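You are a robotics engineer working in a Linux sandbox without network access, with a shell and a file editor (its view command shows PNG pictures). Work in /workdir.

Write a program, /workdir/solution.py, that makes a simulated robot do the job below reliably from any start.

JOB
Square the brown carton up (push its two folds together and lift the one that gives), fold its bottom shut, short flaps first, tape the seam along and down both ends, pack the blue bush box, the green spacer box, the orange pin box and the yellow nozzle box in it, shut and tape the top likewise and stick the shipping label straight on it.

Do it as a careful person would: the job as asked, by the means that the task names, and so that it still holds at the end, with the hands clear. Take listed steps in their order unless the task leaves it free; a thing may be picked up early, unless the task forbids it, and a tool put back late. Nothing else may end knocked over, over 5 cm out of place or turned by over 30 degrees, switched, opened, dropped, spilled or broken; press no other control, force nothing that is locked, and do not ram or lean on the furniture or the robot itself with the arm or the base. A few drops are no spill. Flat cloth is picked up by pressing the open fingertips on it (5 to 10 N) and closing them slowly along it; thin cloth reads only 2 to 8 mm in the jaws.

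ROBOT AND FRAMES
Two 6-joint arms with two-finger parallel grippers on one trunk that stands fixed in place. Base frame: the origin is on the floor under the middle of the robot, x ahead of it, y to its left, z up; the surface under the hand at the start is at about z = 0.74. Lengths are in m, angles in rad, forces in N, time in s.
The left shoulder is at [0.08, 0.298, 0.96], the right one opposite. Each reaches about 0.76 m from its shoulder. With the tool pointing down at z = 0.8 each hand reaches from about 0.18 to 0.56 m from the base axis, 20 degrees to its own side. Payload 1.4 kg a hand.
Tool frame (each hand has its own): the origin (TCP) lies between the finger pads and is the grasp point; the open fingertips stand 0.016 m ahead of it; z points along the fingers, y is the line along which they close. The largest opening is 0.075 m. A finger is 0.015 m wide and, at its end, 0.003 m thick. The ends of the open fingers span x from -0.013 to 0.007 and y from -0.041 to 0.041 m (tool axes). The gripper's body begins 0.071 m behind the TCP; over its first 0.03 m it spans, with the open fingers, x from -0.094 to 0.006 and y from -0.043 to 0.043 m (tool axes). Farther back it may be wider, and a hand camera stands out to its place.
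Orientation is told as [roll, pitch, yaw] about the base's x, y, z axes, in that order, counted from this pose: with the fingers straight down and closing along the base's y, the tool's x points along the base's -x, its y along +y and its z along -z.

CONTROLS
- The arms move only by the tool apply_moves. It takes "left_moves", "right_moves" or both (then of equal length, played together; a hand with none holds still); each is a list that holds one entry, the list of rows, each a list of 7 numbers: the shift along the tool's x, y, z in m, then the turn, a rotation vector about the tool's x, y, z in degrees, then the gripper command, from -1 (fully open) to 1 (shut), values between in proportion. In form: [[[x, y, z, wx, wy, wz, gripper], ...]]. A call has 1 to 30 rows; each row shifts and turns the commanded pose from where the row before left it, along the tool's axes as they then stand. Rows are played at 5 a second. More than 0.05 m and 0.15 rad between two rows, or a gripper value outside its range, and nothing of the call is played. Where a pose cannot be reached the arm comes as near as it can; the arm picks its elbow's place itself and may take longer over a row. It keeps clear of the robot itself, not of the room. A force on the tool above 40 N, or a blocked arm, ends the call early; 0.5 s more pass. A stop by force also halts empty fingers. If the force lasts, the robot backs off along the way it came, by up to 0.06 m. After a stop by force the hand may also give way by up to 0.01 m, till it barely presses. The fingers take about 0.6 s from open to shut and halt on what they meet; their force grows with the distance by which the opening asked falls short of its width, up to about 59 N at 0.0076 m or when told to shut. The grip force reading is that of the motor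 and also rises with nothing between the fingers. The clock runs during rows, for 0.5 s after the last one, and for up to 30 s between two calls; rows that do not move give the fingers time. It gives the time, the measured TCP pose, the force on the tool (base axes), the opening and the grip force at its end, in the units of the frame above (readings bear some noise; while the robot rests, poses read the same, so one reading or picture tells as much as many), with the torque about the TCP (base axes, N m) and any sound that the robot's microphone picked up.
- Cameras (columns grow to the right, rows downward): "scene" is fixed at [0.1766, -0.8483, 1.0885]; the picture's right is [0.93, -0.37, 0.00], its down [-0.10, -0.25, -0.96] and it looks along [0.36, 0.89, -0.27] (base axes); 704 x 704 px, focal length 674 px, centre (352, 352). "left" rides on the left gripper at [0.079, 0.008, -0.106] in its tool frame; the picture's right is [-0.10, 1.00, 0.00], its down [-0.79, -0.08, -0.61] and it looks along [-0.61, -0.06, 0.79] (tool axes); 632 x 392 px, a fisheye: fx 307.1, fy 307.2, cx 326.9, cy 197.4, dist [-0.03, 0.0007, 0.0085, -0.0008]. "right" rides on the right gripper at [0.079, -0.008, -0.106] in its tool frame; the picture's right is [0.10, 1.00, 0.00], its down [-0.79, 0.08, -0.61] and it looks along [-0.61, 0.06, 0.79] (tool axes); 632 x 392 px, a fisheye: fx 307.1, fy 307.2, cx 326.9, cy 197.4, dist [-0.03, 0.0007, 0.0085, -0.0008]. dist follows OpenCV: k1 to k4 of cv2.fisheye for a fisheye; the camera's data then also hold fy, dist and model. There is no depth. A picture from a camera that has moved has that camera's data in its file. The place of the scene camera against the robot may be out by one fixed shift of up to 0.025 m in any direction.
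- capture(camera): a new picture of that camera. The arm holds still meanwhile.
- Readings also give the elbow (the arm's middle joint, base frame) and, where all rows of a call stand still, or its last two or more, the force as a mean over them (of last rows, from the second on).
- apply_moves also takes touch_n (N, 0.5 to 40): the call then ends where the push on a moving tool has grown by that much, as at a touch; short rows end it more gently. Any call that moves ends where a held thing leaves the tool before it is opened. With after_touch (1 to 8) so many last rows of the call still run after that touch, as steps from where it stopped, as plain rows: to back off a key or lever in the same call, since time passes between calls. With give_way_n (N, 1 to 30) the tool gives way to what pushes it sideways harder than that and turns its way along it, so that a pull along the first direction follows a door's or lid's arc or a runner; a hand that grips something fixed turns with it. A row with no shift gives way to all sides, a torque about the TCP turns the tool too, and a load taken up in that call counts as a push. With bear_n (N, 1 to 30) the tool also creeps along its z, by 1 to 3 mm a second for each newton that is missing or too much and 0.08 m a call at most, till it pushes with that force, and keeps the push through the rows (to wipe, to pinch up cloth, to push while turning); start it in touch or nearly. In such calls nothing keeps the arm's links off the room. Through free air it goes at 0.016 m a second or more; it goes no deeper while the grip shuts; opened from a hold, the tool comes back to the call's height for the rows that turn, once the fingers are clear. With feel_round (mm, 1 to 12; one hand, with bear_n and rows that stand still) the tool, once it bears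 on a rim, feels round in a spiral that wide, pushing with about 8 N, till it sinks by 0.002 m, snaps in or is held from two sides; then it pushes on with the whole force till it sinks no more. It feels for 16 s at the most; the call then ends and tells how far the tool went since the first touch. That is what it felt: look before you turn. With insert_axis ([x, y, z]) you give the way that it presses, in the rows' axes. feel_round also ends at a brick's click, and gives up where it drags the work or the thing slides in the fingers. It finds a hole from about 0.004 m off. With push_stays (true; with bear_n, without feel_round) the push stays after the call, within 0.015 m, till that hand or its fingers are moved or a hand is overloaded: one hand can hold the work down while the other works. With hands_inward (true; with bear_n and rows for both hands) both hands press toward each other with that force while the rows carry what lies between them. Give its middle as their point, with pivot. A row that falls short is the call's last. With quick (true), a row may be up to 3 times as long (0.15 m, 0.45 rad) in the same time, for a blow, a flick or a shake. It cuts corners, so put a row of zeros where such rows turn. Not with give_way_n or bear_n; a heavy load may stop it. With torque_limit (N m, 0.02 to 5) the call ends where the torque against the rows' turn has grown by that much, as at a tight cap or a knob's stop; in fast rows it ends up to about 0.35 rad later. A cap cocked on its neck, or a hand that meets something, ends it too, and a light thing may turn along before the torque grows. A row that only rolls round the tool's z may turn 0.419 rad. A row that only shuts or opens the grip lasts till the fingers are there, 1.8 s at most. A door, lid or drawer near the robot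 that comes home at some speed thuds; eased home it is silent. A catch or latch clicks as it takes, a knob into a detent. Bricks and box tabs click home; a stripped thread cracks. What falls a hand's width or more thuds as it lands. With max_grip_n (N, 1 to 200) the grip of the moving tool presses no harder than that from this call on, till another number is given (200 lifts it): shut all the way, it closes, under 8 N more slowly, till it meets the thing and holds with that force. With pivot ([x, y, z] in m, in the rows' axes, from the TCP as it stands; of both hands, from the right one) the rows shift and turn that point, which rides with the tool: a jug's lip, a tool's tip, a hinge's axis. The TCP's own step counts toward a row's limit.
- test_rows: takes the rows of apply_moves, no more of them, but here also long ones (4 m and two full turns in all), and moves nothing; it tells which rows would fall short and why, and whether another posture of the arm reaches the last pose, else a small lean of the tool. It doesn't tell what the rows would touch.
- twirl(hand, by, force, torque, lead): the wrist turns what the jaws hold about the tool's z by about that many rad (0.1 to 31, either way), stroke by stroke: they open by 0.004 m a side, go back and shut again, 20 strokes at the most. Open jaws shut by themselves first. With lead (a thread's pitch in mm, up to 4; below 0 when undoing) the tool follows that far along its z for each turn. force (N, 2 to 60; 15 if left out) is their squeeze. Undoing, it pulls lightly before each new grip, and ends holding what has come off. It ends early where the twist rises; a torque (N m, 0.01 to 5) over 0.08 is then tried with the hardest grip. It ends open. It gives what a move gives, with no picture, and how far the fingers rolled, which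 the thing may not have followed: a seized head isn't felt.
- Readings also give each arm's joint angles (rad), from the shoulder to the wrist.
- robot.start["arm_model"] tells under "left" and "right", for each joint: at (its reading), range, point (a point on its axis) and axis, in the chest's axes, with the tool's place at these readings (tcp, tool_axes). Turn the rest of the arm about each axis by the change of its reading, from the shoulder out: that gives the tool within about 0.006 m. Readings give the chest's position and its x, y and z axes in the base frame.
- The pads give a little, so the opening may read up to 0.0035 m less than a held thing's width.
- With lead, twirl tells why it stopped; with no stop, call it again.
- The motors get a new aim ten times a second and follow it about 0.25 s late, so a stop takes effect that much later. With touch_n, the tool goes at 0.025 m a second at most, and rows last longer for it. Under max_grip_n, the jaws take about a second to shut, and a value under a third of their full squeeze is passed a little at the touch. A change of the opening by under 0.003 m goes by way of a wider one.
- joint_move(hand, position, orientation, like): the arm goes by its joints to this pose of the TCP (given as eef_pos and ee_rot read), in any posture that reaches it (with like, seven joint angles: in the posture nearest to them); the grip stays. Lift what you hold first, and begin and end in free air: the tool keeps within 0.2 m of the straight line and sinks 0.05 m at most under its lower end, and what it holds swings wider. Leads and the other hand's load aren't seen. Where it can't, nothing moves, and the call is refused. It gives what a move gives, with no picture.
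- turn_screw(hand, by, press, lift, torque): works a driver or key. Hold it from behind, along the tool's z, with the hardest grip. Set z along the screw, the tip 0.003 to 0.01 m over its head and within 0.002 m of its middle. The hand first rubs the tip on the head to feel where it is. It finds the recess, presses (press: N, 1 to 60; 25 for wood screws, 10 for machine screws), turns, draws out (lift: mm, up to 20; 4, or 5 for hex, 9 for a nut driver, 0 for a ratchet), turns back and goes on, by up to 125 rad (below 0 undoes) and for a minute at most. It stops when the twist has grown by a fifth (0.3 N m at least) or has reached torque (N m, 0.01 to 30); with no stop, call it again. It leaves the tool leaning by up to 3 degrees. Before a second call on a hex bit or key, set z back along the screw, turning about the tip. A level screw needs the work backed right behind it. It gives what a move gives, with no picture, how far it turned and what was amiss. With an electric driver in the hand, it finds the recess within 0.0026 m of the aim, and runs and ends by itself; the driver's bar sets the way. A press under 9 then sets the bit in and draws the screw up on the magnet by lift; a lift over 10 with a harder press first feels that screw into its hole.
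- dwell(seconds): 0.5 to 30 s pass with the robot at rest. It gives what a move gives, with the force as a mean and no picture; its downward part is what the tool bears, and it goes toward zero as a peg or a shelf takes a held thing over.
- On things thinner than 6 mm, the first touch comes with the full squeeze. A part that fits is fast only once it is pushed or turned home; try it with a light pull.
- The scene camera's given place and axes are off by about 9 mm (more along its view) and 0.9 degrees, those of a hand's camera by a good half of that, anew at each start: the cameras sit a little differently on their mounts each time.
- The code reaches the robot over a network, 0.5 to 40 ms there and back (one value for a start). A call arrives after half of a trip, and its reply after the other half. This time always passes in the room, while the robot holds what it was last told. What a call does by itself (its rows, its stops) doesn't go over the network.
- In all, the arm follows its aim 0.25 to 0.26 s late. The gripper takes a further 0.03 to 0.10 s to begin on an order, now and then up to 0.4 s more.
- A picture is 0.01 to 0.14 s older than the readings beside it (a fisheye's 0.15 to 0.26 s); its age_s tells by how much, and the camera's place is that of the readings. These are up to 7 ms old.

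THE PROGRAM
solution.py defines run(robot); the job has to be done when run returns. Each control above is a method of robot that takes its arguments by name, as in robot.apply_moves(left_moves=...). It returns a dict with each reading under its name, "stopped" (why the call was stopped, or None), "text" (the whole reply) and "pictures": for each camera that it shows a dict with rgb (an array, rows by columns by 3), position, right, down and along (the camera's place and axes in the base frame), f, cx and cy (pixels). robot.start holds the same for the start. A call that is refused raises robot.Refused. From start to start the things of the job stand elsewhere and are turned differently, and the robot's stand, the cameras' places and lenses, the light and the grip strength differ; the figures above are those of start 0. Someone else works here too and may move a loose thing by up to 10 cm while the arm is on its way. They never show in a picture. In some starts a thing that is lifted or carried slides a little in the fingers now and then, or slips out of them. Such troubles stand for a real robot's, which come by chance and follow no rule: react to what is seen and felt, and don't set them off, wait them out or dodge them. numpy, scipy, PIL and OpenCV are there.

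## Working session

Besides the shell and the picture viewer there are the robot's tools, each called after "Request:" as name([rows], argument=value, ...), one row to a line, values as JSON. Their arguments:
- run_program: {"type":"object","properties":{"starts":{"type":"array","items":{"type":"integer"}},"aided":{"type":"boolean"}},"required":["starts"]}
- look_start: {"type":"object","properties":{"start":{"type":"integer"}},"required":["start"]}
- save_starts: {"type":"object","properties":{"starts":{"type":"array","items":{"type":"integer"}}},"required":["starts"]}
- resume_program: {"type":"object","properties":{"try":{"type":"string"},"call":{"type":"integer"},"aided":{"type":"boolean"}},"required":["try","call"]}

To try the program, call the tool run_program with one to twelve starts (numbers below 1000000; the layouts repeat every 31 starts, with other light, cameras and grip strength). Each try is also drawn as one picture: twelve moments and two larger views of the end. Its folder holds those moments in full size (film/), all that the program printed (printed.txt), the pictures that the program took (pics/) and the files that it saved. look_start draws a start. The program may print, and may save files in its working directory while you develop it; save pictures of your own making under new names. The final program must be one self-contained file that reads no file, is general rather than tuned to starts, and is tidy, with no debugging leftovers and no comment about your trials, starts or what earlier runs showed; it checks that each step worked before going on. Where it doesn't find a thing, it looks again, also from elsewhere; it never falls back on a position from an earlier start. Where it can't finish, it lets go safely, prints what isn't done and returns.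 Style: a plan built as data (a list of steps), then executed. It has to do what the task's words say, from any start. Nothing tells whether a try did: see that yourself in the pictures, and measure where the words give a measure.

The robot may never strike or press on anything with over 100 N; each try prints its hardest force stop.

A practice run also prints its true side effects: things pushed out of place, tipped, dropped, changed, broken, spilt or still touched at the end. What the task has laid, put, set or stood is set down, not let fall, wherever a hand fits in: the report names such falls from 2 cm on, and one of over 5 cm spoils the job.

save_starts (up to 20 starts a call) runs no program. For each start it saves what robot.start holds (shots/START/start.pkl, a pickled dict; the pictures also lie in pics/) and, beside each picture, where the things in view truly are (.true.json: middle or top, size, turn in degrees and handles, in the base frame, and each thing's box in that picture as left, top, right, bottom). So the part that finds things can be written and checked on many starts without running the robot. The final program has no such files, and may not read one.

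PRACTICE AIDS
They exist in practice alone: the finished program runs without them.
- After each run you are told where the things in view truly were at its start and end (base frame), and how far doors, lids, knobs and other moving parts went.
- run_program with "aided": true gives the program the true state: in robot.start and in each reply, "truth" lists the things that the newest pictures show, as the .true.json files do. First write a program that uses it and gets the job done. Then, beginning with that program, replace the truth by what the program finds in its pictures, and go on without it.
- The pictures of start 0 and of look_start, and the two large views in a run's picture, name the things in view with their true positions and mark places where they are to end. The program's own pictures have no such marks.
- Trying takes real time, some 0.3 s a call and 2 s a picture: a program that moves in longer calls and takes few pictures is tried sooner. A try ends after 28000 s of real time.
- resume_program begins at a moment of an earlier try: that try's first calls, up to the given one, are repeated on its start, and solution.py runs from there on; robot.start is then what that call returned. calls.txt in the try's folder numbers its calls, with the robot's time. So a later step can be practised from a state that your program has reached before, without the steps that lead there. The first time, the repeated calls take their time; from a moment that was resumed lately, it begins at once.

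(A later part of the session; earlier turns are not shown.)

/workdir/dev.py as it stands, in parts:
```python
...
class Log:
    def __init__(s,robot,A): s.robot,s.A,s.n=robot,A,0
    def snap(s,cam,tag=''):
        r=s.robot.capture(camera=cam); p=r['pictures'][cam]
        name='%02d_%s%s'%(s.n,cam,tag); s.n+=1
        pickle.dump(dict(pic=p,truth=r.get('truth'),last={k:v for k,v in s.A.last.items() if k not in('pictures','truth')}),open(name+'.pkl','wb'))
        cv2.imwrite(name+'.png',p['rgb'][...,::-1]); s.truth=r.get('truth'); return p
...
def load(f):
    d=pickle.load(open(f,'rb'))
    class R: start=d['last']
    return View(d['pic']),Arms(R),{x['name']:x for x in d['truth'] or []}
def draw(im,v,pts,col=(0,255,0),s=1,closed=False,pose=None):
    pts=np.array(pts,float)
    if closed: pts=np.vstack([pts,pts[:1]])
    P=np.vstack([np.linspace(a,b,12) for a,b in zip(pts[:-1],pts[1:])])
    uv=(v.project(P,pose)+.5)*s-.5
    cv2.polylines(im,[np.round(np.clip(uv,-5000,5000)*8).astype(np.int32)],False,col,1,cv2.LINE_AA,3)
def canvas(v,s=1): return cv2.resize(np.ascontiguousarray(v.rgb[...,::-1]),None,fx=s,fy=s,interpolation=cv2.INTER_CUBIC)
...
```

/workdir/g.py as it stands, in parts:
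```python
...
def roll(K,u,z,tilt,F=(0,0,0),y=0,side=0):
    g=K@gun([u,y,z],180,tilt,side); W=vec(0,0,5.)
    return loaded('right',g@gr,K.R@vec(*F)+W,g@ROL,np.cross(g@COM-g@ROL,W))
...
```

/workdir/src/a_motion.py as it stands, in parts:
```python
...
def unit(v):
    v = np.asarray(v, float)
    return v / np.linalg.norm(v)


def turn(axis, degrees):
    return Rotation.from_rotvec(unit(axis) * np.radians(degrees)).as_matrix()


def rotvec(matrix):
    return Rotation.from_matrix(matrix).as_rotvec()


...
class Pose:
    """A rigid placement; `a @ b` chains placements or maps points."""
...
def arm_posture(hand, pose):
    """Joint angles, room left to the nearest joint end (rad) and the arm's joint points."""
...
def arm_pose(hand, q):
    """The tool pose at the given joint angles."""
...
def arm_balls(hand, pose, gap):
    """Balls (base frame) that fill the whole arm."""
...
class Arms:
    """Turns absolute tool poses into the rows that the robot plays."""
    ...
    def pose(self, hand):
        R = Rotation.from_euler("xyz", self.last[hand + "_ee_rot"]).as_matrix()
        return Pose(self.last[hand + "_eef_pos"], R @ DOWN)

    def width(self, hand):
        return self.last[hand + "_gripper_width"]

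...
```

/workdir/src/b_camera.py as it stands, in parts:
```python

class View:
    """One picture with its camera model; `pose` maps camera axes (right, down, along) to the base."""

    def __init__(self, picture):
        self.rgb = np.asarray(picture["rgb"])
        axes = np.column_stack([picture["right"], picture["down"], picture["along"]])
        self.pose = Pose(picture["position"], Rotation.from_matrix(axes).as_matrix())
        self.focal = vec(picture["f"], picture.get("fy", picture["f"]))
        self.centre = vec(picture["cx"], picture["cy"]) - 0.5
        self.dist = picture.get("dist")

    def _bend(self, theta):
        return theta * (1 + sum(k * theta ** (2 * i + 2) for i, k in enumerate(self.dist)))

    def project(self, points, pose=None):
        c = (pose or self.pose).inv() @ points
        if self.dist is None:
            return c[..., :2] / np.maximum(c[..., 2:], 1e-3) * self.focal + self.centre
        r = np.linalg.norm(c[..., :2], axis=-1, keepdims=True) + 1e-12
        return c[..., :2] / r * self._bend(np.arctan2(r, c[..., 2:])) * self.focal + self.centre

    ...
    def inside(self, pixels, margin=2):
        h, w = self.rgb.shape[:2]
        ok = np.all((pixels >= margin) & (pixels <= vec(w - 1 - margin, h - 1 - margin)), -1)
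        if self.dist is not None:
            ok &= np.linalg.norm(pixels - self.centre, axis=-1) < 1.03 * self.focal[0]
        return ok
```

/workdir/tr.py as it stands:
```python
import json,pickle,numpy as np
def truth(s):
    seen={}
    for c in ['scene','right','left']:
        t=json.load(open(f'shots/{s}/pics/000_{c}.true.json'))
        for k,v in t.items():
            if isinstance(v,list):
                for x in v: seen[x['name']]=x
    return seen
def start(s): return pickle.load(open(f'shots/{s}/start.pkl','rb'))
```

View /workdir/m.png

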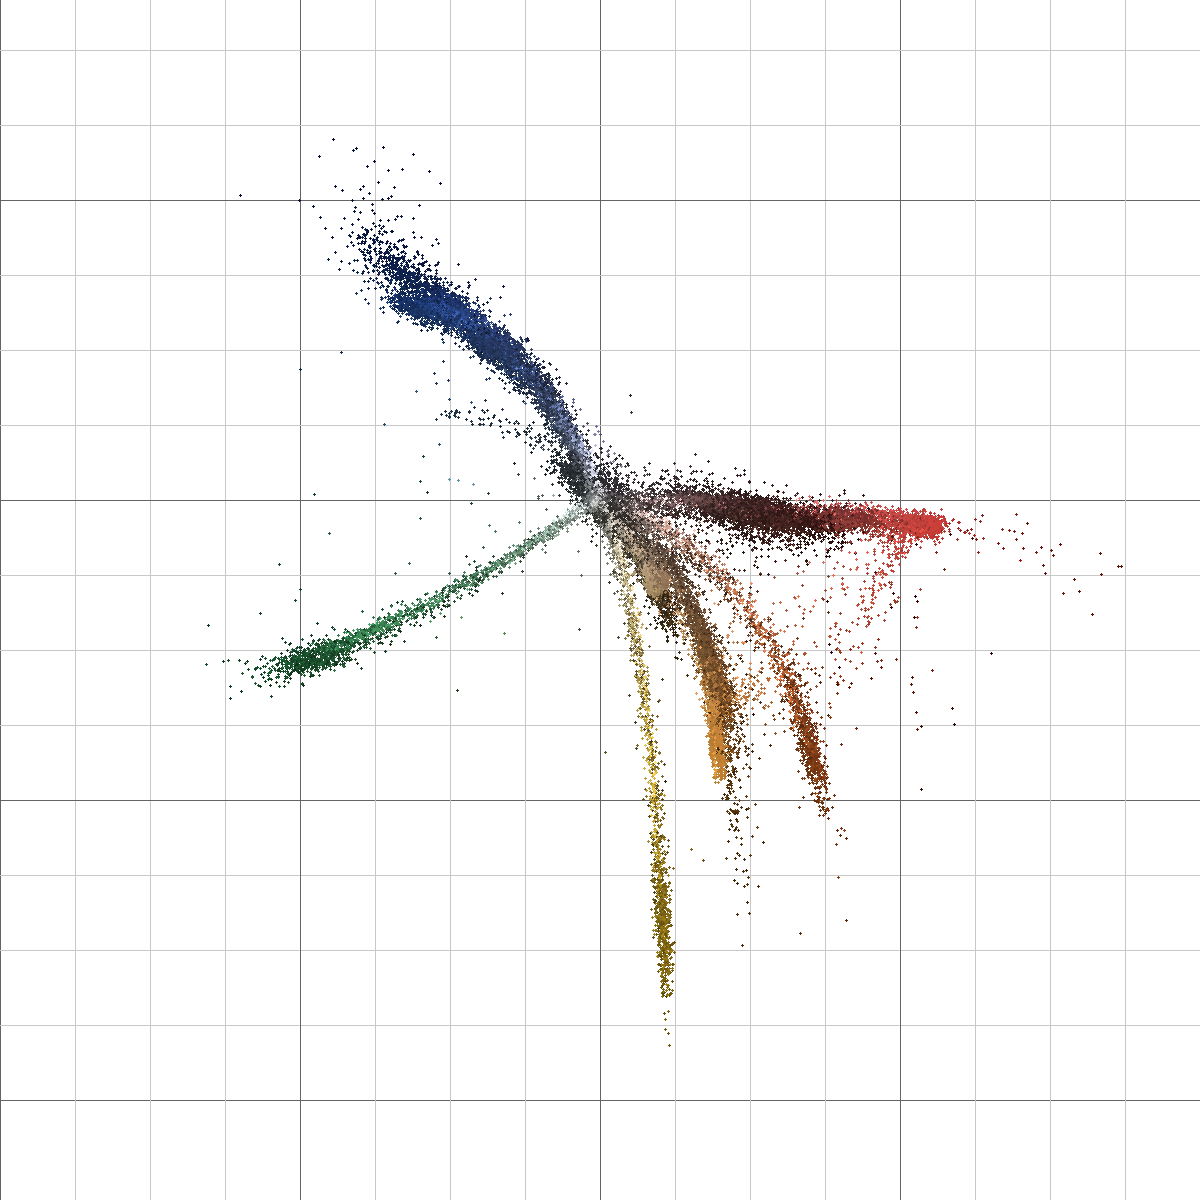

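```bash
cd /workdir && python3 - <<'E'
import re
s=open('src/b_camera.py').read()
s=s.replace('''

class View:''','''

# Sector of hue (degrees) and range of saturation, both after white balance.
COLOURS = {"card": (18, 42, 0.17, 0.62), "tape": (24, 40, 0.56, 1), "orange": (12, 27, 0.5, 1),
           "yellow": (42, 62, 0.4, 1), "green": (115, 160, 0.3, 1), "blue": (208, 236, 0.33, 1),
           "red": (-14, 9, 0.4, 1)}


def white_of(rgb):
    """The colour of the brightest neutral surfaces."""
    pixels = rgb.reshape(-1, 3)[::3].astype(float)
    low, high = pixels.min(1), pixels.max(1)
    neutral = (high < 250) & (low > 0.75 * high)
    return np.median(pixels[neutral & (low >= np.percentile(low[neutral], 90))], axis=0)


class View:''',1)
s=s.replace('def __init__(self, picture):','def __init__(self, picture, white=None):')
s=s.replace('''        self.dist = picture.get("dist")
''','''        self.dist = picture.get("dist")
        self.white = white_of(self.rgb) if white is None else white
        self.image = cv2.GaussianBlur((self.rgb / self.white).astype(np.float32), (0, 0), 0.7)
        self.hue, self.saturation, self.value = cv2.split(cv2.cvtColor(self.image, cv2.COLOR_RGB2HSV))
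        self.hidden = ~self.inside(np.indices(self.hue.shape)[::-1].transpose(1, 2, 0))
''')
s+='''
    def mask(self, colour):
        if colour == "white":
            return (self.saturation < 0.15) & (self.value > 0.5)
        first, last, least, most = COLOURS[colour]
        return (((self.hue - first) % 360 < last - first) & (self.saturation > least)
                & (self.saturation <= most) & (self.saturation * self.value > 0.045))

    def hide(self, balls):
        """Mark what the balls cover as not to be seen."""
        cover = np.zeros(self.hue.shape, np.uint8)
        angles = np.linspace(0, 2 * np.pi, 12, endpoint=False)[:, None]
        for *centre, radius in balls:
            ray = vec(*centre) - self.pose.p
            if np.linalg.norm(ray) > 1.3 * radius and unit(ray) @ self.pose.R[:, 2] > 0.25:
                a = unit(np.cross(ray, self.pose.R[:, 0]))
                rim = centre + radius * (np.cos(angles) * a + np.sin(angles) * np.cross(unit(ray), a))
                cv2.fillPoly(cover, [np.round(self.project(rim)).astype(np.int32)], 1)
        self.hidden |= cv2.dilate(cover, np.ones((5, 5), np.uint8)) > 0

    def paint(self, polygons):
        """The pixels that the polygons cover."""
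        cover = np.zeros(self.hue.shape, np.uint8)
        for corners in polygons:
            rim = np.linspace(corners, np.roll(corners, -1, 0), 6, endpoint=False, axis=1).reshape(-1, 3)
            cv2.fillPoly(cover, [np.round(np.clip(self.project(rim), -3000, 3000) * 8).astype(np.int32)], 1, shift=3)
        return cover > 0


def sample(image, pixels, outside=0.0):
    grid = np.asarray(pixels, np.float32)
    flat = grid if grid.ndim == 3 else grid[None]
    found = cv2.remap(np.asarray(image, np.float32), flat, None, cv2.INTER_LINEAR, borderValue=outside)
    return found if grid.ndim == 3 else found[0]
'''
open('src/b_camera.py','w').write(s)
E
cat > src/c_fit.py <<'E'


def outline_matches(view, corners, faces, mask, reach):
    """Pair points on a shape's outline with the mask's edge, looking `reach` pixels to either side.

    Returns each point as a mix of the corners, its outward normal, the pixel found, and how many were sought."""
    cover = view.paint(corners[list(face)] for face in faces)
    pixels = view.project(corners)
    mixes, ends = [], np.eye(len(corners))
    for a, b in {tuple(sorted(edge)) for face in faces for edge in zip(face, np.roll(face, 1))}:
        count = int(np.clip(np.linalg.norm(pixels[a] - pixels[b]) / 6, 1, 30))
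        share = ((np.arange(count) + 0.7) / (count + 0.4))[:, None]
        mixes.append([ends[a] + t * (ends[b] - ends[a]) for t in (share, share + 0.01)])
    mix, further = np.concatenate(mixes, axis=1)
    at = view.project(mix @ corners)
    normal = (view.project(further @ corners) - at)[:, ::-1] * vec(1, -1)
    normal /= np.linalg.norm(normal, axis=1, keepdims=True) + 1e-12
    side = sample(cover, at - 2.5 * normal) - sample(cover, at + 2.5 * normal)
    keep = (np.abs(side) > 0.8) & (sample(view.hidden, at, 1) == 0)
    mix, at, normal = mix[keep], at[keep], (normal * np.sign(side)[:, None])[keep]
    if not keep.any():
        return mix, normal, at, 0
    steps = np.arange(-reach - 5, reach + 6)
    lines = at[:, None] + steps[None, :, None] * normal[:, None]
    leaving = ndimage.correlate1d(sample(mask, lines), vec(1, 1, 1, 0, -1, -1, -1) / 3, axis=1, mode="nearest")
    blocked = ndimage.maximum_filter1d(sample(view.hidden, lines, 1), 7, axis=1) > 0
    slope = np.linalg.norm(np.gradient(sample(view.image, lines), axis=1), axis=2)
    good = (leaving > 0.5) & ~blocked & (np.abs(steps) <= reach)
    nearest = np.argmax(np.where(good, 2 + leaving - 0.7 * np.abs(steps) / reach, 0), axis=1)
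    weight = (slope * (np.abs(steps - steps[nearest][:, None]) <= 2)) ** 4 + 1e-20
    found = at + normal * ((weight @ steps) / weight.sum(1))[:, None]
    ok = good.any(1)
    return mix[ok], normal[ok], found[ok], len(ok)


BLOCK_FACES = [(0, 1, 2, 3), (4, 5, 6, 7), (0, 1, 5, 4), (1, 2, 6, 5), (2, 3, 7, 6), (3, 0, 4, 7)]


def rectangle(x0, x1, y0, y1, z=0.0):
    return np.array([(x0, y0, z), (x1, y0, z), (x1, y1, z), (x0, y1, z)], float)


def block(x0, x1, y0, y1, z0, z1):
    return np.vstack([rectangle(x0, x1, y0, y1, z) for z in (z0, z1)])


def placed(x, y, yaw, z=TABLE):
    return Pose((x, y, z), turn(EZ, yaw))


def nudged(pose, change):
    return Pose(pose.p + change[:3], Rotation.from_rotvec(change[3:]).as_matrix() @ pose.R)
E
cat > c2.py <<'E'
from dev import *
def shapes(T):
    out=[]
    c=T['brown carton']; d=vec(*T['brown carton back wall']['centre'])-T['brown carton left wall']['centre']; yaw=np.degrees(np.arctan2(d[1],d[0]))+90
    yaw=(yaw+c['yaw']+90)/2
    out.append(('card',placed(*c['centre'][:2],yaw)@block(-.137,.137,-.291,.121,0,.0125)))
    for n,x in T.items():
        if n.endswith('box'):
            w,l,h=x['size']; out.append((n.split()[0],placed(*x['centre'][:2],x['yaw'])@block(-w/2,w/2,-l/2,l/2,0,h)))
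    return out
def solve(v,S):
    P0=v.pose; x=np.zeros(6); M={c:ndimage.binary_fill_holes(v.mask(c)) for c,_ in S}
    for reach in (30,20,10,5,3):
        m=[(V,)+outline_matches(v,V,BLOCK_FACES,M[c],reach) for c,V in S]
        P=np.vstack([a[1]@a[0] for a in m]); N=np.vstack([a[2] for a in m]); F=np.vstack([a[3] for a in m])
        f=lambda x:np.r_[((v.project(P,nudged(P0,x))-F)*N).sum(1),x[:3]/.02,x[3:]/.1]
        r=least_squares(f,x,loss='cauchy',f_scale=reach/4,x_scale=.01); x=r.x; v.pose=nudged(P0,x)
    cov=np.linalg.inv(r.jac.T@r.jac)
    return P0,x,len(P),sum(a[4] for a in m),np.median(np.abs(r.fun)),cov,F
if __name__=='__main__':
  res={}
  for d in sorted(glob.glob('runs/043_*')):
    fs=sorted(glob.glob(d+'/[01]*.pkl')); D=[load(f) for f in fs]; T={}
    for v,A,t in D: T.update(t)
    S=shapes(T); ims=[]; W={}
    for f,(v,A,t) in sorted(zip(fs,D),key=lambda a:a[0][-8:]):
        cam=f.split('_')[-1][:-4]; W.setdefault(cam,v.white); v=View(pickle.load(open(f,'rb'))['pic'],W[cam])
        for h in HANDS: v.hide(arm_balls(h,A.pose(h),A.width(h)))
        P0,x,n,N,e,cov,F=solve(v,S)
        res[f]=dict(read=(P0.p,P0.R),true=(v.pose.p,v.pose.R),cov=cov,last=A.last,cam=cam,n=n,N=N,e=e)
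        if d[-2:] in('17','22','t3'): print(f[9:-4],np.round(x[:3]*1000,1),np.round(np.degrees(x[3:]),1),n,N,'%.2f'%e,np.round(np.sqrt(np.diag(cov))[:3]*1000,1))
        im=canvas(v); im[v.hidden]//=2
        for c,V in S: draw(im,v,V[4:],closed=True)
        for p in F: cv2.circle(im,tuple(np.round(p).astype(int).tolist()),1,(0,0,255))
        if cam!='scene': ims.append(im)
    if d.endswith('17'): cv2.imwrite('m.png',np.vstack([np.hstack([ims[j] for j in i]) for i in ((1,3,4),(6,7,8))]))
  pickle.dump(res,open('camerr.pk','wb'))
E
time python3 c2.py
```

```text
start17/12_scene [ -0.  -32.5 -15.7] [1.  1.2 0.7] 171 223 0.64 [3.9 2.3 4.1]
start17/01_right [-1.9  8.7  2. ] [-1.7 -1.5  0.1] 261 266 0.51 [1.7 1.6 1.7]
start17/03_right [-14.4  19.7  10.4] [-2.4 -0.4 -1.5] 139 154 0.75 [3.2 4.3 2.4]
start17/05_right [-1.1 -6.5 10.2] [ 0.1 -0.2 -0.1] 129 150 0.33 [2.4 2.7 1.6]
start17/07_right [-11.5   5.1   1.8] [-1.3 -1.5 -0.7] 135 137 0.41 [2.3 1.8 1. ]
start17/09_right [-0.6  7.4 -0.8] [-2.  -0.9  0.5] 97 99 0.46 [2.9 2.7 2.4]
start17/11_right [-3.9 10.  11.8] [-2.4  0.7 -0.7] 152 165 0.59 [1.5 2.3 1. ]
start17/00_left [ 6.9  7.  -2.3] [-0.3  2.1  1.6] 160 180 0.30 [2.4 1.3 2.1]
start17/02_left [11.9  8.4 -2.8] [1.5 2.6 1.7] 215 233 0.46 [1.7 1.2 1.3]
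start17/04_left [13.  -4.3 -5.3] [0.4 3.  1.4] 146 162 0.33 [3.3 2.1 2.3]
start17/06_left [12.3  9.3 -5.6] [0.4 3.3 0.8] 158 163 0.33 [1.1 0.7 2.2]
start17/08_left [10.7 16.3 -5.9] [0.7 3.4 2. ] 167 174 0.41 [1.4 1.5 1.2]
start17/10_left [10.9  1.9 -2. ] [-0.1  4.4  1.6] 155 161 0.45 [1.3 0.6 1.7]
start22/12_scene [  4.6 -18.9   8.8] [0.2 0.8 0.6] 177 193 0.78 [6.1 2.4 5.3]
start22/01_right [-3.7 11.6  7.4] [ 1.5  0.5 -1.3] 163 183 0.64 [2.5 1.8 3.4]
start22/03_right [-10.9  16.9  10.8] [ 1.  -1.2 -1.9] 134 148 0.53 [1.8 2.5 2.2]
start22/05_right [ 5.   1.5 11.3] [ 1.1  2.6 -1.1] 127 137 0.45 [4.3 2.8 1.8]
start22/07_right [-6.5  6.1  7. ] [ 1.4  0.8 -0.7] 153 160 0.35 [1.6 1.  1. ]
start22/09_right [14.8 -5.8 18.5] [ 3.4  0.8 -0.1] 82 87 0.28 [3.1 4.4 2.6]
start22/11_right [-5.   9.  16.4] [ 1.   0.2 -1.2] 140 158 0.54 [1.3 1.7 1.2]
start22/00_left [10.6  1.5  3.1] [-0.1  3.1  1.9] 132 149 0.34 [2.5 1.5 2.6]
start22/02_left [15.4 11.4  2.1] [1.7 2.4 1.8] 166 194 0.43 [2.1 1.8 2.5]
start22/04_left [12.6  0.1  0.1] [0.7 3.8 2.5] 106 139 0.34 [2.9 1.6 1.7]
start22/06_left [7.6 8.2 2.9] [0.8 3.2 1.8] 198 204 0.38 [1.4 0.6 1.1]
start22/08_left [16.4 18.7  6.9] [0.3 3.3 1.3] 125 151 0.38 [1.9 2.3 2.2]
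start22/10_left [8.7 2.  2.7] [0.8 4.5 2. ] 208 226 0.46 [0.9 0.7 1.1]
start3/12_scene [-14.8 -39.2 -21.4] [ 0.8  0.2 -0.6] 150 174 0.56 [2.8 1.9 5.2]
start3/01_right [-4.6 22.5 -0.5] [ 0.4 -2.3  3.3] 104 133 0.42 [1.5 2.9 1.8]
start3/03_right [-10.  -11.7 -10.7] [ 0.2 -3.5  3.8] 111 131 0.39 [1.9 1.8 4.3]
start3/05_right [ -5.3 -10.   -8.2] [ 2.5 -3.3  3.7] 152 169 0.56 [3.7 1.1 2.4]
start3/07_right [-5.5 10.8  9.4] [-2.2 -2.7  3.6] 132 154 0.63 [2.5 2.2 1.1]
start3/09_right [1.5 2.8 7. ] [-0.7 -0.8  4.2] 59 60 0.16 [7.7 6.9 6.7]
start3/11_right [ -3.  -10.7  -9.9] [ 0.5 -5.4  3.1] 145 179 0.56 [2.5 1.4 2.6]
start3/00_left [ 7.2 -2.5 -1.2] [-2.4  4.4  2.1] 149 159 0.33 [1.4 1.8 2.6]
start3/02_left [ 8.7  8.9 -4.9] [-0.2  4.6  1.9] 187 196 0.57 [2.1 1.7 2. ]
start3/04_left [ -5.3   2.6 -11.2] [-0.7  4.3  2.8] 175 186 0.30 [2.4 1.6 1.4]
start3/06_left [ 5.4  5.4 -6.5] [-0.9  5.5  1. ] 212 218 0.39 [1.3 0.6 0.8]
start3/08_left [19.9 19.8 -6.9] [-0.6  5.3  1.4] 124 141 0.61 [1.7 1.5 1.9]
start3/10_left [ 5.2 -5.   0.2] [-1.4  5.7  1.5] 192 200 0.39 [1.3 0.8 1.4]
real	0m12.214s
user	0m11.519s
sys	0m0.445s
```

View /workdir/m.png

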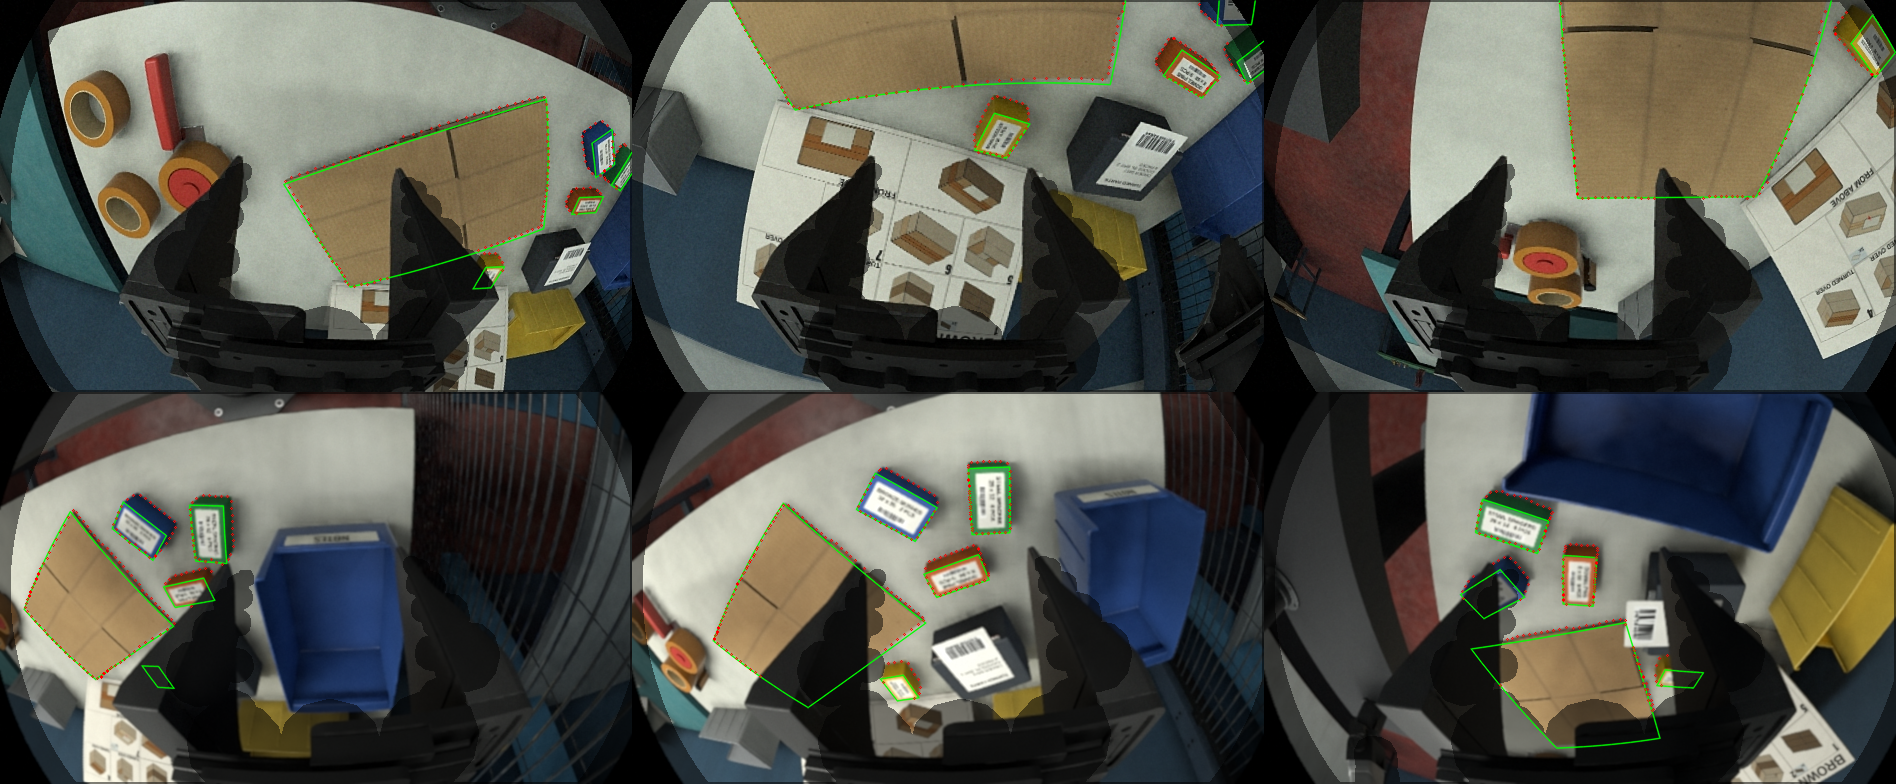

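```bash
cd /workdir && cat > c3.py <<'E'
from dev import *
def flat(a=.122,b=-.292,L=.137,S=.133):
    Q=[rectangle(-L,L,-.12,a,0.001),rectangle(-L,L,-.12,a,0.0035),rectangle(-L,L,b,-.05,.0137),
       np.array([(-S,-.05,.0137),(S,-.05,.0137),(S,a,.0075),(-S,a,.0075)]),np.array([(-S,b,.006),(S,b,.006),(S,-.12,0),(-S,-.12,0)])]
    return np.vstack(Q),[tuple(range(4*i,4*i+4)) for i in range(5)]+[(8,9,17,16),(8,11,19,16),(9,10,18,17),(2,3,15,14),(0,3,15,12),(1,2,14,13)]
def shapes(T):
    out=[]
    c=T['brown carton']; d=vec(*T['brown carton back wall']['centre'])-T['brown carton left wall']['centre']; yaw=np.degrees(np.arctan2(d[1],d[0]))+90
    yaw=np.clip(yaw,c['yaw']+89.5,c['yaw']+90.5)
    out.append(('card',vec(*c['centre'][:2],yaw))+flat())
    for n,x in T.items():
        if n.endswith('box'):
            w,l,h=x['size']; out.append((n.split()[0],vec(*x['centre'][:2],x['yaw']),block(-w/2,w/2,-l/2,l/2,0,h),BLOCK_FACES))
    return out
if __name__=='__main__':
  res=pickle.load(open('camerr.pk','rb')); out={}
  for d in sorted(glob.glob('runs/043_*')):
    fs=sorted(glob.glob(d+'/[01]*.pkl')); D=[load(f) for f in fs]; T={}
    for v,A,t in D: T.update(t)
    S=shapes(T); W={}; out[d]=(S,[])
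    for f,(v,A,t) in sorted(zip(fs,D),key=lambda a:a[0][-8:]):
        cam=f.split('_')[-1][:-4]; W.setdefault(cam,v.white); pic=pickle.load(open(f,'rb'))['pic']; v=View(pic,W[cam])
        for h in HANDS: v.hide(arm_balls(h,A.pose(h),A.width(h)))
        v.hidden|=(v.value<.3)&(v.saturation<.25)
        P0=v.pose; v.pose=Pose(*res[f]['true'])
        m=[outline_matches(v,placed(*p)@V,F,ndimage.binary_fill_holes(v.mask(c)),5) for c,p,V,F in S]
        pic=dict(pic); pic['rgb']=pic['rgb'][100:108,:8]*0+200
        out[d][1].append((cam,pic,A.last,m))
  pickle.dump(out,open('matches.pk','wb'))
E
python3 c3.py; cat > c4.py <<'E'
from dev import *
out=pickle.load(open('matches.pk','rb'))
def jac(h,q):
    P=arm_pose(h,q); return np.array([np.r_[(n.p-P.p),rotvec(n.R@P.R.T)]/1e-5 for n in [arm_pose(h,q+s) for s in 1e-5*np.eye(6)]]).T
def grav(h,q):
    def U(q):
        P=arm_pose(h,q); j=arm_posture(h,P)[2]; return 9.8*(1.0*(j[0][2]+j[1][2])/2+.9*(j[1][2]+j[2][2])/2+.4*j[2][2]+.4*j[3][2]+.8*(P@vec(-.035,0,-.1))[2])
    return np.array([(U(q+s)-U(q))/1e-5 for s in 1e-5*np.eye(6)])
if __name__=='__main__':
 rows=[]
 for d,(S,obs) in out.items():
  for h in HANDS:
    O=[]
    for cam,pic,last,m in obs:
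        if cam!=h: continue
        class R: start=last
        v=View(pic); P=Arms(R).pose(h); q=arm_posture(h,P)[0]
        O.append((v,P,q,jac(h,q),P.inv()@v.pose,m))
    def f(x,ret=False):
        r=[x[:6]/.04,x[6:9]/.004,x[9:12]/.007,x[12:27]/np.tile([.0004,.0004,.3],5)[:15],x[27:]/np.tile([.003,.003,.003,.015,.015,.015],len(O))]
        W=[placed(*(p+x[12+3*i:15+3*i]))@V for i,(c,p,V,F) in enumerate(S)]
        for k,(v,P,q,J,M,m) in enumerate(O):
            C=nudged(P,J@(x[:6]+x[27+6*k:33+6*k]))@nudged(M,x[6:12])
            pts=np.vstack([a[0]@w for a,w in zip(m,W)]); e=((v.project(pts,C)-np.vstack([a[2] for a in m]))*np.vstack([a[1] for a in m])).sum(1)
            r.append(e/(1+(e/.8)**2)**.35)
        return np.concatenate(r)
    r=least_squares(f,np.zeros(27+6*len(O)),x_scale='jac',max_nfev=12); x=r.x
    print(d[9:],h,'off',np.degrees(x[:6]).round(1),'mount',(x[6:9]*1000).round(1),np.degrees(x[9:12]).round(1),'med %.2f'%np.median(np.abs(r.fun)))
    for k,o in enumerate(O):
        rows.append((d,h,k,x[:6],x[27+6*k:33+6*k],grav(h,o[2]),o[2]))
        if d.endswith(('17','t3')): print('    ',np.degrees(x[27+6*k:33+6*k]).round(1),'tcp',(1000*o[3]@(x[:6]+x[27+6*k:33+6*k]))[:3].round(),'tau',grav(h,o[2]).round(2))
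 pickle.dump(rows,open('rows.pk','wb'))
E
time python3 c4.py
```

```text
start17 left off [-1.4  1.9 -2.2  3.  -1.   0.2] mount [-6.1  4.3  7.5] [-0.2  0.  -0.1] med 0.39
     [-0.1 -0.   0.  -0.4  0.3 -0.1] tcp [-1.  4.  4.] tau [ 0.   -4.56 -4.98  0.07 -0.01  0.  ]
     [ 0.  -0.1 -0.   0.4  0.6  0. ] tcp [1. 8. 1.] tau [ 0.   -7.64 -4.96  0.06 -0.04  0.  ]
     [ 0.   0.  -0.1 -0.5 -0.4 -0.1] tcp [-0.  5. -2.] tau [-0.   -8.69 -5.    0.04  0.06 -0.  ]
     [-0.1  0.   0.   0.1 -0.4 -0.4] tcp [-2. 10. -7.] tau [  0.   -10.51  -5.4   -0.41  -0.     0.  ]
     [-0.1 -0.1 -0.1  0.3 -0.1  0. ] tcp [ 2.  9. -2.] tau [ 0.   -9.54 -5.01  0.05  0.02 -0.  ]
     [ 0.2  0.1  0.1  0.5 -0.1  0.5] tcp [-1.  5. -2.] tau [ 0.   -7.44 -5.35 -0.39 -0.27  0.04]
start17 right off [ 0.9  0.4 -0.6  0.   1.9  0.9] mount [ 3.7  5.  -7.2] [ 0.2 -0.3 -0.1] med 0.35
     [-0.   0.3  0.1 -0.4  0.1 -0.1] tcp [ 4.  1. -2.] tau [ 0.   -5.86 -4.99  0.06 -0.04  0.  ]
     [-0.1 -0.1 -0.1 -0.  -0.2  0.2] tcp [ 2. -1.  2.] tau [ 0.   -6.32 -5.    0.05  0.04 -0.  ]
     [ 0.  -0.  -0.  -0.1 -0.2  0.1] tcp [3. 1. 2.] tau [ 0.   -7.98 -5.03  0.03  0.07  0.  ]
     [ 0.  -0.  -0.   0.3  0.5  0. ] tcp [1. 2. 0.] tau [ 0.   -9.52 -5.46 -0.41 -0.   -0.  ]
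     [ 0.1 -0.  -0.   0.2  0.  -0.2] tcp [2. 0. 1.] tau [ 0.   -6.58 -5.09 -0.07  0.02  0.  ]
     [-0.1 -0.1 -0.   0.   0.1  0.1] tcp [ 1.  1. -2.] tau [ 0.   -7.63 -4.99 -0.01 -0.3   0.04]
start22 left off [-1.2  2.  -2.7  3.6 -0.2  0.7] mount [-5.9  2.3  2.3] [-0.   0.1 -0.1] med 0.39
start22 right off [-0.6  0.4 -1.4  1.1 -1.6  0.4] mount [ 2.7  6.4 -3.5] [-0.  -0.1 -0.1] med 0.33
start24 left off [-0.2  1.4 -1.5  2.3  0.3 -0.8] mount [-0.1 -1.3  2.8] [ 0.2 -0.   0.1] med 0.33
start24 right off [ 0.1  3.1 -2.6  4.4  0.  -3. ] mount [-13.    8.4  11.7] [ 0.2  0.6 -0.3] med 0.35
start26 left off [-0.   0.  -0.7  0.9  1.1  1.9] mount [ 4.5 -1.2  0.5] [-0.1 -0.1 -0. ] med 0.36
start26 right off [ 0.   0.6 -0.6  0.4 -0.5 -2.8] mount [-10.9   1.4   1.8] [ 0.2  0.  -0.1] med 0.33
start3 left off [-2.3  1.8 -2.5  4.3 -2.8  0.2] mount [-6.2 -3.5 11.6] [0.1 0.5 0.1] med 0.33
     [-0.   0.1  0.  -0.3 -0.3 -0.2] tcp [-6.  0.  6.] tau [ 0.   -4.53 -4.99  0.07 -0.01  0.  ]
     [-0.2 -0.2 -0.1  0.3  0.2 -0. ] tcp [-2. 10.  5.] tau [ 0.   -7.65 -4.96  0.06 -0.04  0.  ]
     [-0.  -0.1 -0.1 -0.2  0.1  0.3] tcp [-6. 10. -0.] tau [ 0.   -8.69 -5.    0.04  0.06 -0.  ]
     [-0.1 -0.1 -0.1  0.7 -0.6 -0.3] tcp [-7. 14. -4.] tau [  0.   -10.49  -5.4   -0.41  -0.    -0.  ]
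     [-0.   0.2  0.1 -0.5  0.1 -0.7] tcp [ 1. 11. -3.] tau [ 0.   -9.49 -5.03  0.03  0.02  0.  ]
     [0.3 0.2 0.1 0.7 0.1 0.9] tcp [-5.  7.  1.] tau [ 0.   -7.44 -5.35 -0.4  -0.27  0.04]
start3 right off [ 0.2 -0.1 -0.7 -1.1 -0.1 -3.9] mount [ 1.1  6.7 -3.5] [ 0.1 -0.1 -0.3] med 0.41
     [ 0.1  0.1  0.  -0.3 -0.6 -0.1] tcp [6. 4. 2.] tau [ 0.   -5.82 -5.    0.06 -0.03 -0.  ]
     [-0.1 -0.  -0.  -0.3  0.1  0.1] tcp [ 8. -7.  2.] tau [ 0.   -6.34 -4.99  0.06  0.04 -0.  ]
     [-0.1  0.2  0.1 -0.  -0.3  0.4] tcp [10.  2.  2.] tau [ 0.   -7.95 -5.03  0.02  0.06  0.  ]
     [ 0.2 -0.  -0.   0.2  0.2 -0.4] tcp [7. 0. 6.] tau [ 0.   -9.51 -5.47 -0.41 -0.01  0.  ]
     [-0.1 -0.1 -0.1  0.2  0.4 -0.3] tcp [ 5. -2.  4.] tau [ 0.   -6.57 -5.09 -0.07  0.02  0.  ]
     [-0.1 -0.  -0.   0.1  0.1 -0.2] tcp [ 7. -4.  1.] tau [ 0.   -7.63 -5.   -0.01 -0.3   0.04]
start6 left off [ 1.8 -0.8 -0.5 -2.   2.8 -2.4] mount [-0.5  0.2  8.3] [-0.1 -0.5  0. ] med 0.37
start6 right off [ 0.7  2.2 -1.4  1.7  1.9  0.6] mount [-8.1  3.4  4.8] [-0.   0.2 -0. ] med 0.38
real	0m7.389s
user	0m14.310s
sys	0m0.096s
```

```bash
cd /workdir && cat > c5.py <<'E'
from dev import *
from tr import *
ims=[]
for h in HANDS:
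    acc=[];M=[]
    for s in range(31):
        st=start(s)
        class R: start=st
        A=Arms(R); v=View(st['pictures'][h]); m=A.pose(h).inv()@v.pose; M.append(np.r_[m.p*1000,np.degrees(rotvec(m.R)),v.focal,v.centre])
        # image on the plane x=0 of the tool frame
        y,z=np.meshgrid(np.arange(-.075,.075,.00025),np.arange(.04,-.04,-.00025))
        im=sample(v.image,v.project(np.dstack([0*y,y,z]),m)); acc.append(np.clip(im,0,1)**.5)
    M=np.array(M); print(h,M.mean(0),M.std(0))
    row=np.hstack([acc[0],acc[23],np.mean([a.max(2)<.6 for a in acc],0)[...,None].repeat(3,2)]); row=(row[...,::-1]*255).astype(np.uint8).copy()
    for k in range(0,320,40): cv2.line(row,(1200,k),(1800,k),(0,160,0))
    for k in range(1220,1800,40): cv2.line(row,(k,0),(k,320),(0,160,0))
    ims.append(row)
cv2.imwrite('m.png',np.vstack(ims))
E
python3 c5.py
```

```text
left [  79.517    7.793 -107.14   -28.44   -31.373   91.777  307.1    307.2    326.4    196.9  ] [0.192 0.195 0.172 0.063 0.076 0.059 0.    0.    0.    0.   ]
right [  79.561   -7.805 -107.049  -30.576  -27.724   81.11   307.1    307.2    326.4    196.9  ] [0.319 0.192 0.308 0.065 0.068 0.062 0.    0.    0.    0.   ]
```

View /workdir/m.png

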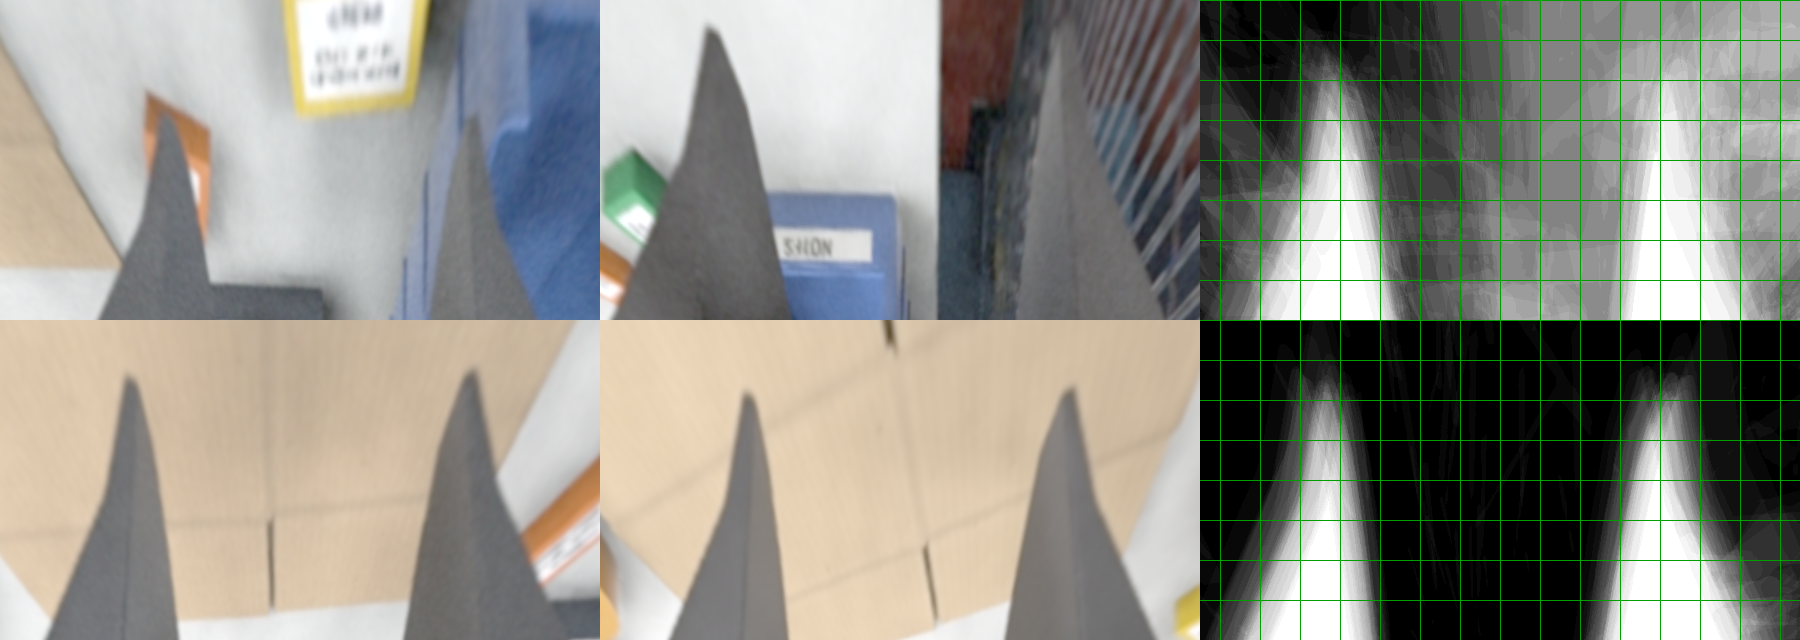

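```bash
cd /workdir && cat > c6.py <<'E'
from dev import *
from tr import *
def fingers(p,gap=.075):
    V=[]
    for s in (-1,1):
        for z,xb,xf,t in ((.016,p[0],p[1],p[2]),(p[3],p[4],p[5],p[6]),(-.04,p[7],p[8],p[9])):
            V+=[(xb,s*gap/2,z),(xf,s*gap/2,z),(xf,s*(gap/2+t),z)]
    return np.array(V)
F=[]
for o in (0,9):
    F.append((o,o+1,o+2))
    for k in (0,3):
        F+=[(o+k+a,o+k+b,o+k+3+b,o+k+3+a) for a,b in ((0,1),(1,2))]
p=vec(-.006,.003,.003,-.012,-.018,.007,.008,-.04,.007,.02)
D=[]
for s in range(31):
    st=start(s)
    class R: start=st
    v=View(st['pictures']['right']); v.pose=Arms(R).pose('right').inv()@v.pose; D.append([v,v.pose,np.zeros(6),(v.value<.42)&(v.saturation<.3)])
for it,reach in enumerate((30,15,8,5,4,3,3)):
    M=[]
    for d in D:
        v=d[0]; v.pose=nudged(d[1],d[2]); M.append(outline_matches(v,fingers(p),F,d[3],reach))
    def res(d,m,x,p): return np.r_[((d[0].project(m[0]@fingers(p),nudged(d[1],x))-m[2])*m[1]).sum(1),x[:3]/.004,x[3:]/.006]
    for d,m in zip(D,M): d[2]=least_squares(lambda x:res(d,m,x,p),d[2],loss='cauchy',f_scale=max(1.5,reach/4),x_scale=.01).x
    if it>0:
        Js=[];
        for d,m in zip(D,M):
            r0=res(d,m,d[2],p); w=1/np.sqrt(1+(r0/(reach/4))**2); w[-6:]=1
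            Jx=np.array([(res(d,m,d[2]+e,p)-r0)/1e-6 for e in 1e-6*np.eye(6)]).T*w[:,None]; Jp=np.array([(res(d,m,d[2],p+e)-r0)/1e-6 for e in 1e-6*np.eye(10)]).T*w[:,None]
            Pj=np.eye(len(r0))-Jx@np.linalg.pinv(Jx); Js.append((Pj@Jp,Pj@(r0*w),Jx,Jp))
        dp=-np.linalg.lstsq(np.vstack([j[0] for j in Js]+[np.eye(10)/.002]),np.concatenate([j[1] for j in Js]+[np.zeros(10)]),rcond=None)[0]; p=p+dp
        for d,j in zip(D,Js): d[2]=d[2]-np.linalg.pinv(j[2])@j[3]@dp
    print((p*1000).round(1),np.median(np.abs(np.concatenate([res(d,m,d[2],p) for d,m in zip(D,M)]))))
X=np.array([d[2] for d in D]); print(X.mean(0)*1000,X.std(0)*1000)
ims=[]
for d in D[:3]:
    v=d[0]; v.pose=nudged(d[1],d[2]); im=canvas(v,2.6); V=fingers(p)
    for f in F: draw(im,v,V[list(f)],s=2.6,closed=True)
    ims.append(im[330:730,500:1130])
cv2.imwrite('m.png',np.hstack(ims))
E
python3 c6.py
```

```text
[ -6.   3.   3. -12. -18.   7.   8. -40.   7.  20.] 0.878680316384796
[ -3.1   5.5   4.3  -6.  -21.4   7.3   4.8 -43.4  11.7  13.9] 0.41275797927811453
[ -3.5   7.    3.2  -4.3 -20.2   5.9   6.7 -42.9  12.3  13.3] 0.254372028437676
[ -3.2   7.1   3.1  -3.6 -19.6   4.9   7.6 -42.6  12.7  12.9] 0.24926893393370209
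[ -2.9   7.    3.1  -2.9 -19.    4.2   8.1 -42.4  13.   12.6] 0.254005580177578
[ -2.8   7.    3.2  -2.1 -18.4   3.8   8.3 -42.4  13.2  12.4] 0.25021168577669906
[ -2.7   7.    3.2  -1.2 -17.8   3.3   8.5 -42.4  13.4  12.2] 0.2525601041198202
[ 0.018  2.214  1.342  1.426 -0.831  0.066] [4.054 2.846 5.867 4.755 4.396 3.38 ]
```

View /workdir/m.png

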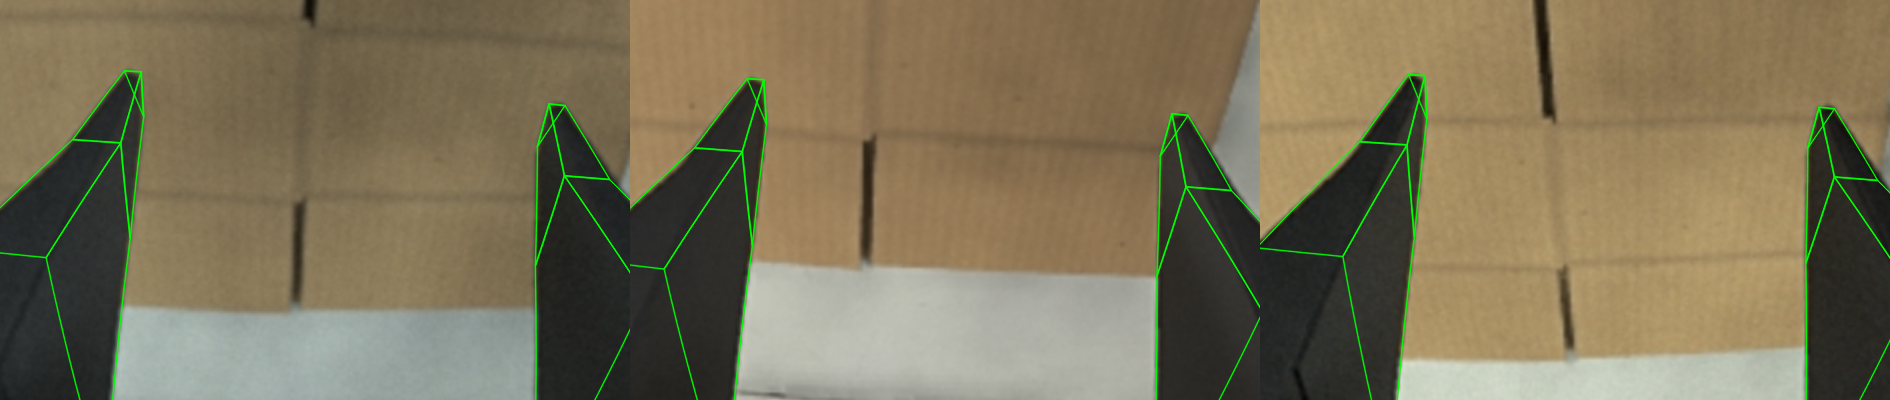

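```bash
cd /workdir && cat > c7.py <<'E'
from dev import *
res=pickle.load(open('camerr.pk','rb'))
def ortho(f,P,x0,x1,y0,y1,z,st=.0005):
    v,A,T=load(f); v.pose=Pose(*res[f]['true'])
    x,y=np.meshgrid(np.arange(x0,x1,st),np.arange(y1,y0,-st))
    im=(np.clip(sample(v.image,v.project(P@np.dstack([x,y,0*x+z]))),0,1)**.7*255).astype(np.uint8)[...,::-1].copy()
    for a in np.arange(-.3,.3,.02):
        for b in np.arange(-.3,.3,.02): cv2.circle(im,(int(round((a-x0)/st)),int(round((y1-b)/st))),2 if abs(a)+abs(b)<1e-6 else 1,(255,0,255),-1)
    return im
T={}
for f in glob.glob('runs/043_start17/[01]*.pkl'): T.update(load(f)[2])
print([(n,x) for n,x in T.items() if not n.startswith('brown') and not n.endswith('box')])
g=[x for n,x in T.items() if 'gun' in n][0]; G=placed(*g['handles'][0][:2],g['yaw'])
d='runs/043_start17/'
r1=[ortho(d+'03_right.pkl',G,-.08,.30,-.1,.1,z,.0006) for z in (.045,)]+[ortho(d+'01_right.pkl',G,-.08,.30,-.1,.1,z,.0006) for z in (.055,)]
l=T['shipping label']; L=placed(*l['centre'][:2],l['yaw']+90)
r1.append(ortho(d+'06_left.pkl',L,-.12,.16,-.1,.1,.075,.0006))
r2=[ortho(d+f,placed(*T[n]['centre'][:2],T[n]['yaw']+90),-.06,.06,-.045,.045,T[n]['size'][2],.0003) for n,f in (('blue bush box','02_left.pkl'),('green spacer box','08_left.pkl'),('orange pin box','08_left.pkl'),('yellow nozzle box','07_right.pkl'))]
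a,b=np.hstack(r1),np.hstack(r2); cv2.imwrite('m.png',np.vstack([a,np.pad(b,((0,0),(0,a.shape[1]-b.shape[1]),(0,0)))]))
from tr import *
for s in (7,11): print([(x['name'],x['centre'],x['size'],x['yaw']) for n,x in truth(s).items() if 'label' in n or 'feed' in n])
for d in sorted(glob.glob('runs/043_*')):
    T={}
    for f in glob.glob(d+'/[01]*.pkl'): T.update(load(f)[2])
    print(d,[(n,x['centre'],x['yaw']) for n,x in T.items() if not n.startswith('brown') and not n.endswith('box')])
E
python3 c7.py
```

```text
[('shipping label', {'name': 'shipping label', 'centre': [0.55, 0.047, 0.815], 'size': [0.076, 0.114, 0.0], 'yaw': -77.0, 'tilt': 0, 'foot_top_z': [0.814, 0.816]}), ('red tape gun', {'name': 'red tape gun', 'centre': [0.429, -0.652, 0.769], 'size': [0.307, 0.125, 0.058], 'yaw': 4.0, 'tilt': 0, 'foot_top_z': [0.74, 0.798], 'handles': [[0.336, -0.675, 0.769]]}), ('notes bin', {'name': 'notes bin', 'centre': [0.47, 0.265, 0.802], 'size': [0.15, 0.235, 0.125], 'yaw': -90.0, 'tilt': 0, 'foot_top_z': [0.74, 0.865], 'handles': [[0.356, 0.265, 0.805]]}), ('label feeder', {'name': 'label feeder', 'centre': [0.575, 0.053, 0.777], 'size': [0.12, 0.118, 0.075], 'yaw': -77.0, 'tilt': 0, 'foot_top_z': [0.74, 0.815]})]
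[('shipping label', [0.642, 0.061, 0.815], [0.076, 0.114, 0.0], -103.0), ('label feeder', [0.667, 0.056, 0.777], [0.12, 0.118, 0.075], -103.0)]
[('shipping label', [0.611, 0.216, 0.815], [0.076, 0.114, 0.0], -95.0), ('label feeder', [0.637, 0.214, 0.777], [0.12, 0.118, 0.075], -95.0)]
runs/043_start17 [('shipping label', [0.55, 0.047, 0.815], -77.0), ('red tape gun', [0.429, -0.652, 0.769], 4.0), ('notes bin', [0.47, 0.265, 0.802], -90.0), ('label feeder', [0.575, 0.053, 0.777], -77.0)]
runs/043_start22 [('shipping label', [0.726, 0.076, 0.815], -96.0), ('notes bin', [0.62, 0.265, 0.802], -90.0)]
runs/043_start24 [('shipping label', [0.744, 0.086, 0.815], -119.0), ('notes bin', [0.62, 0.265, 0.802], -90.0)]
runs/043_start26 [('shipping label', [0.746, 0.049, 0.815], -97.0), ('red tape gun', [0.541, -0.554, 0.769], 9.0), ('notes bin', [0.62, 0.265, 0.802], -90.0)]
runs/043_start3 [('shipping label', [0.67, 0.205, 0.815], -90.0), ('small parcel tape roll', [0.45, -0.66, 0.764], -90.0), ('red tape gun', [0.524, -0.456, 0.769], 10.0), ('notes bin', [0.57, 0.415, 0.802], -90.0)]
runs/043_start6 [('shipping label', [0.613, -0.021, 0.815], -63.0), ('notes bin', [0.52, 0.265, 0.802], -90.0), ('label feeder', [0.636, -0.009, 0.777], -63.0), ('red tape gun', [0.514, -0.567, 0.769], 2.0)]
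```

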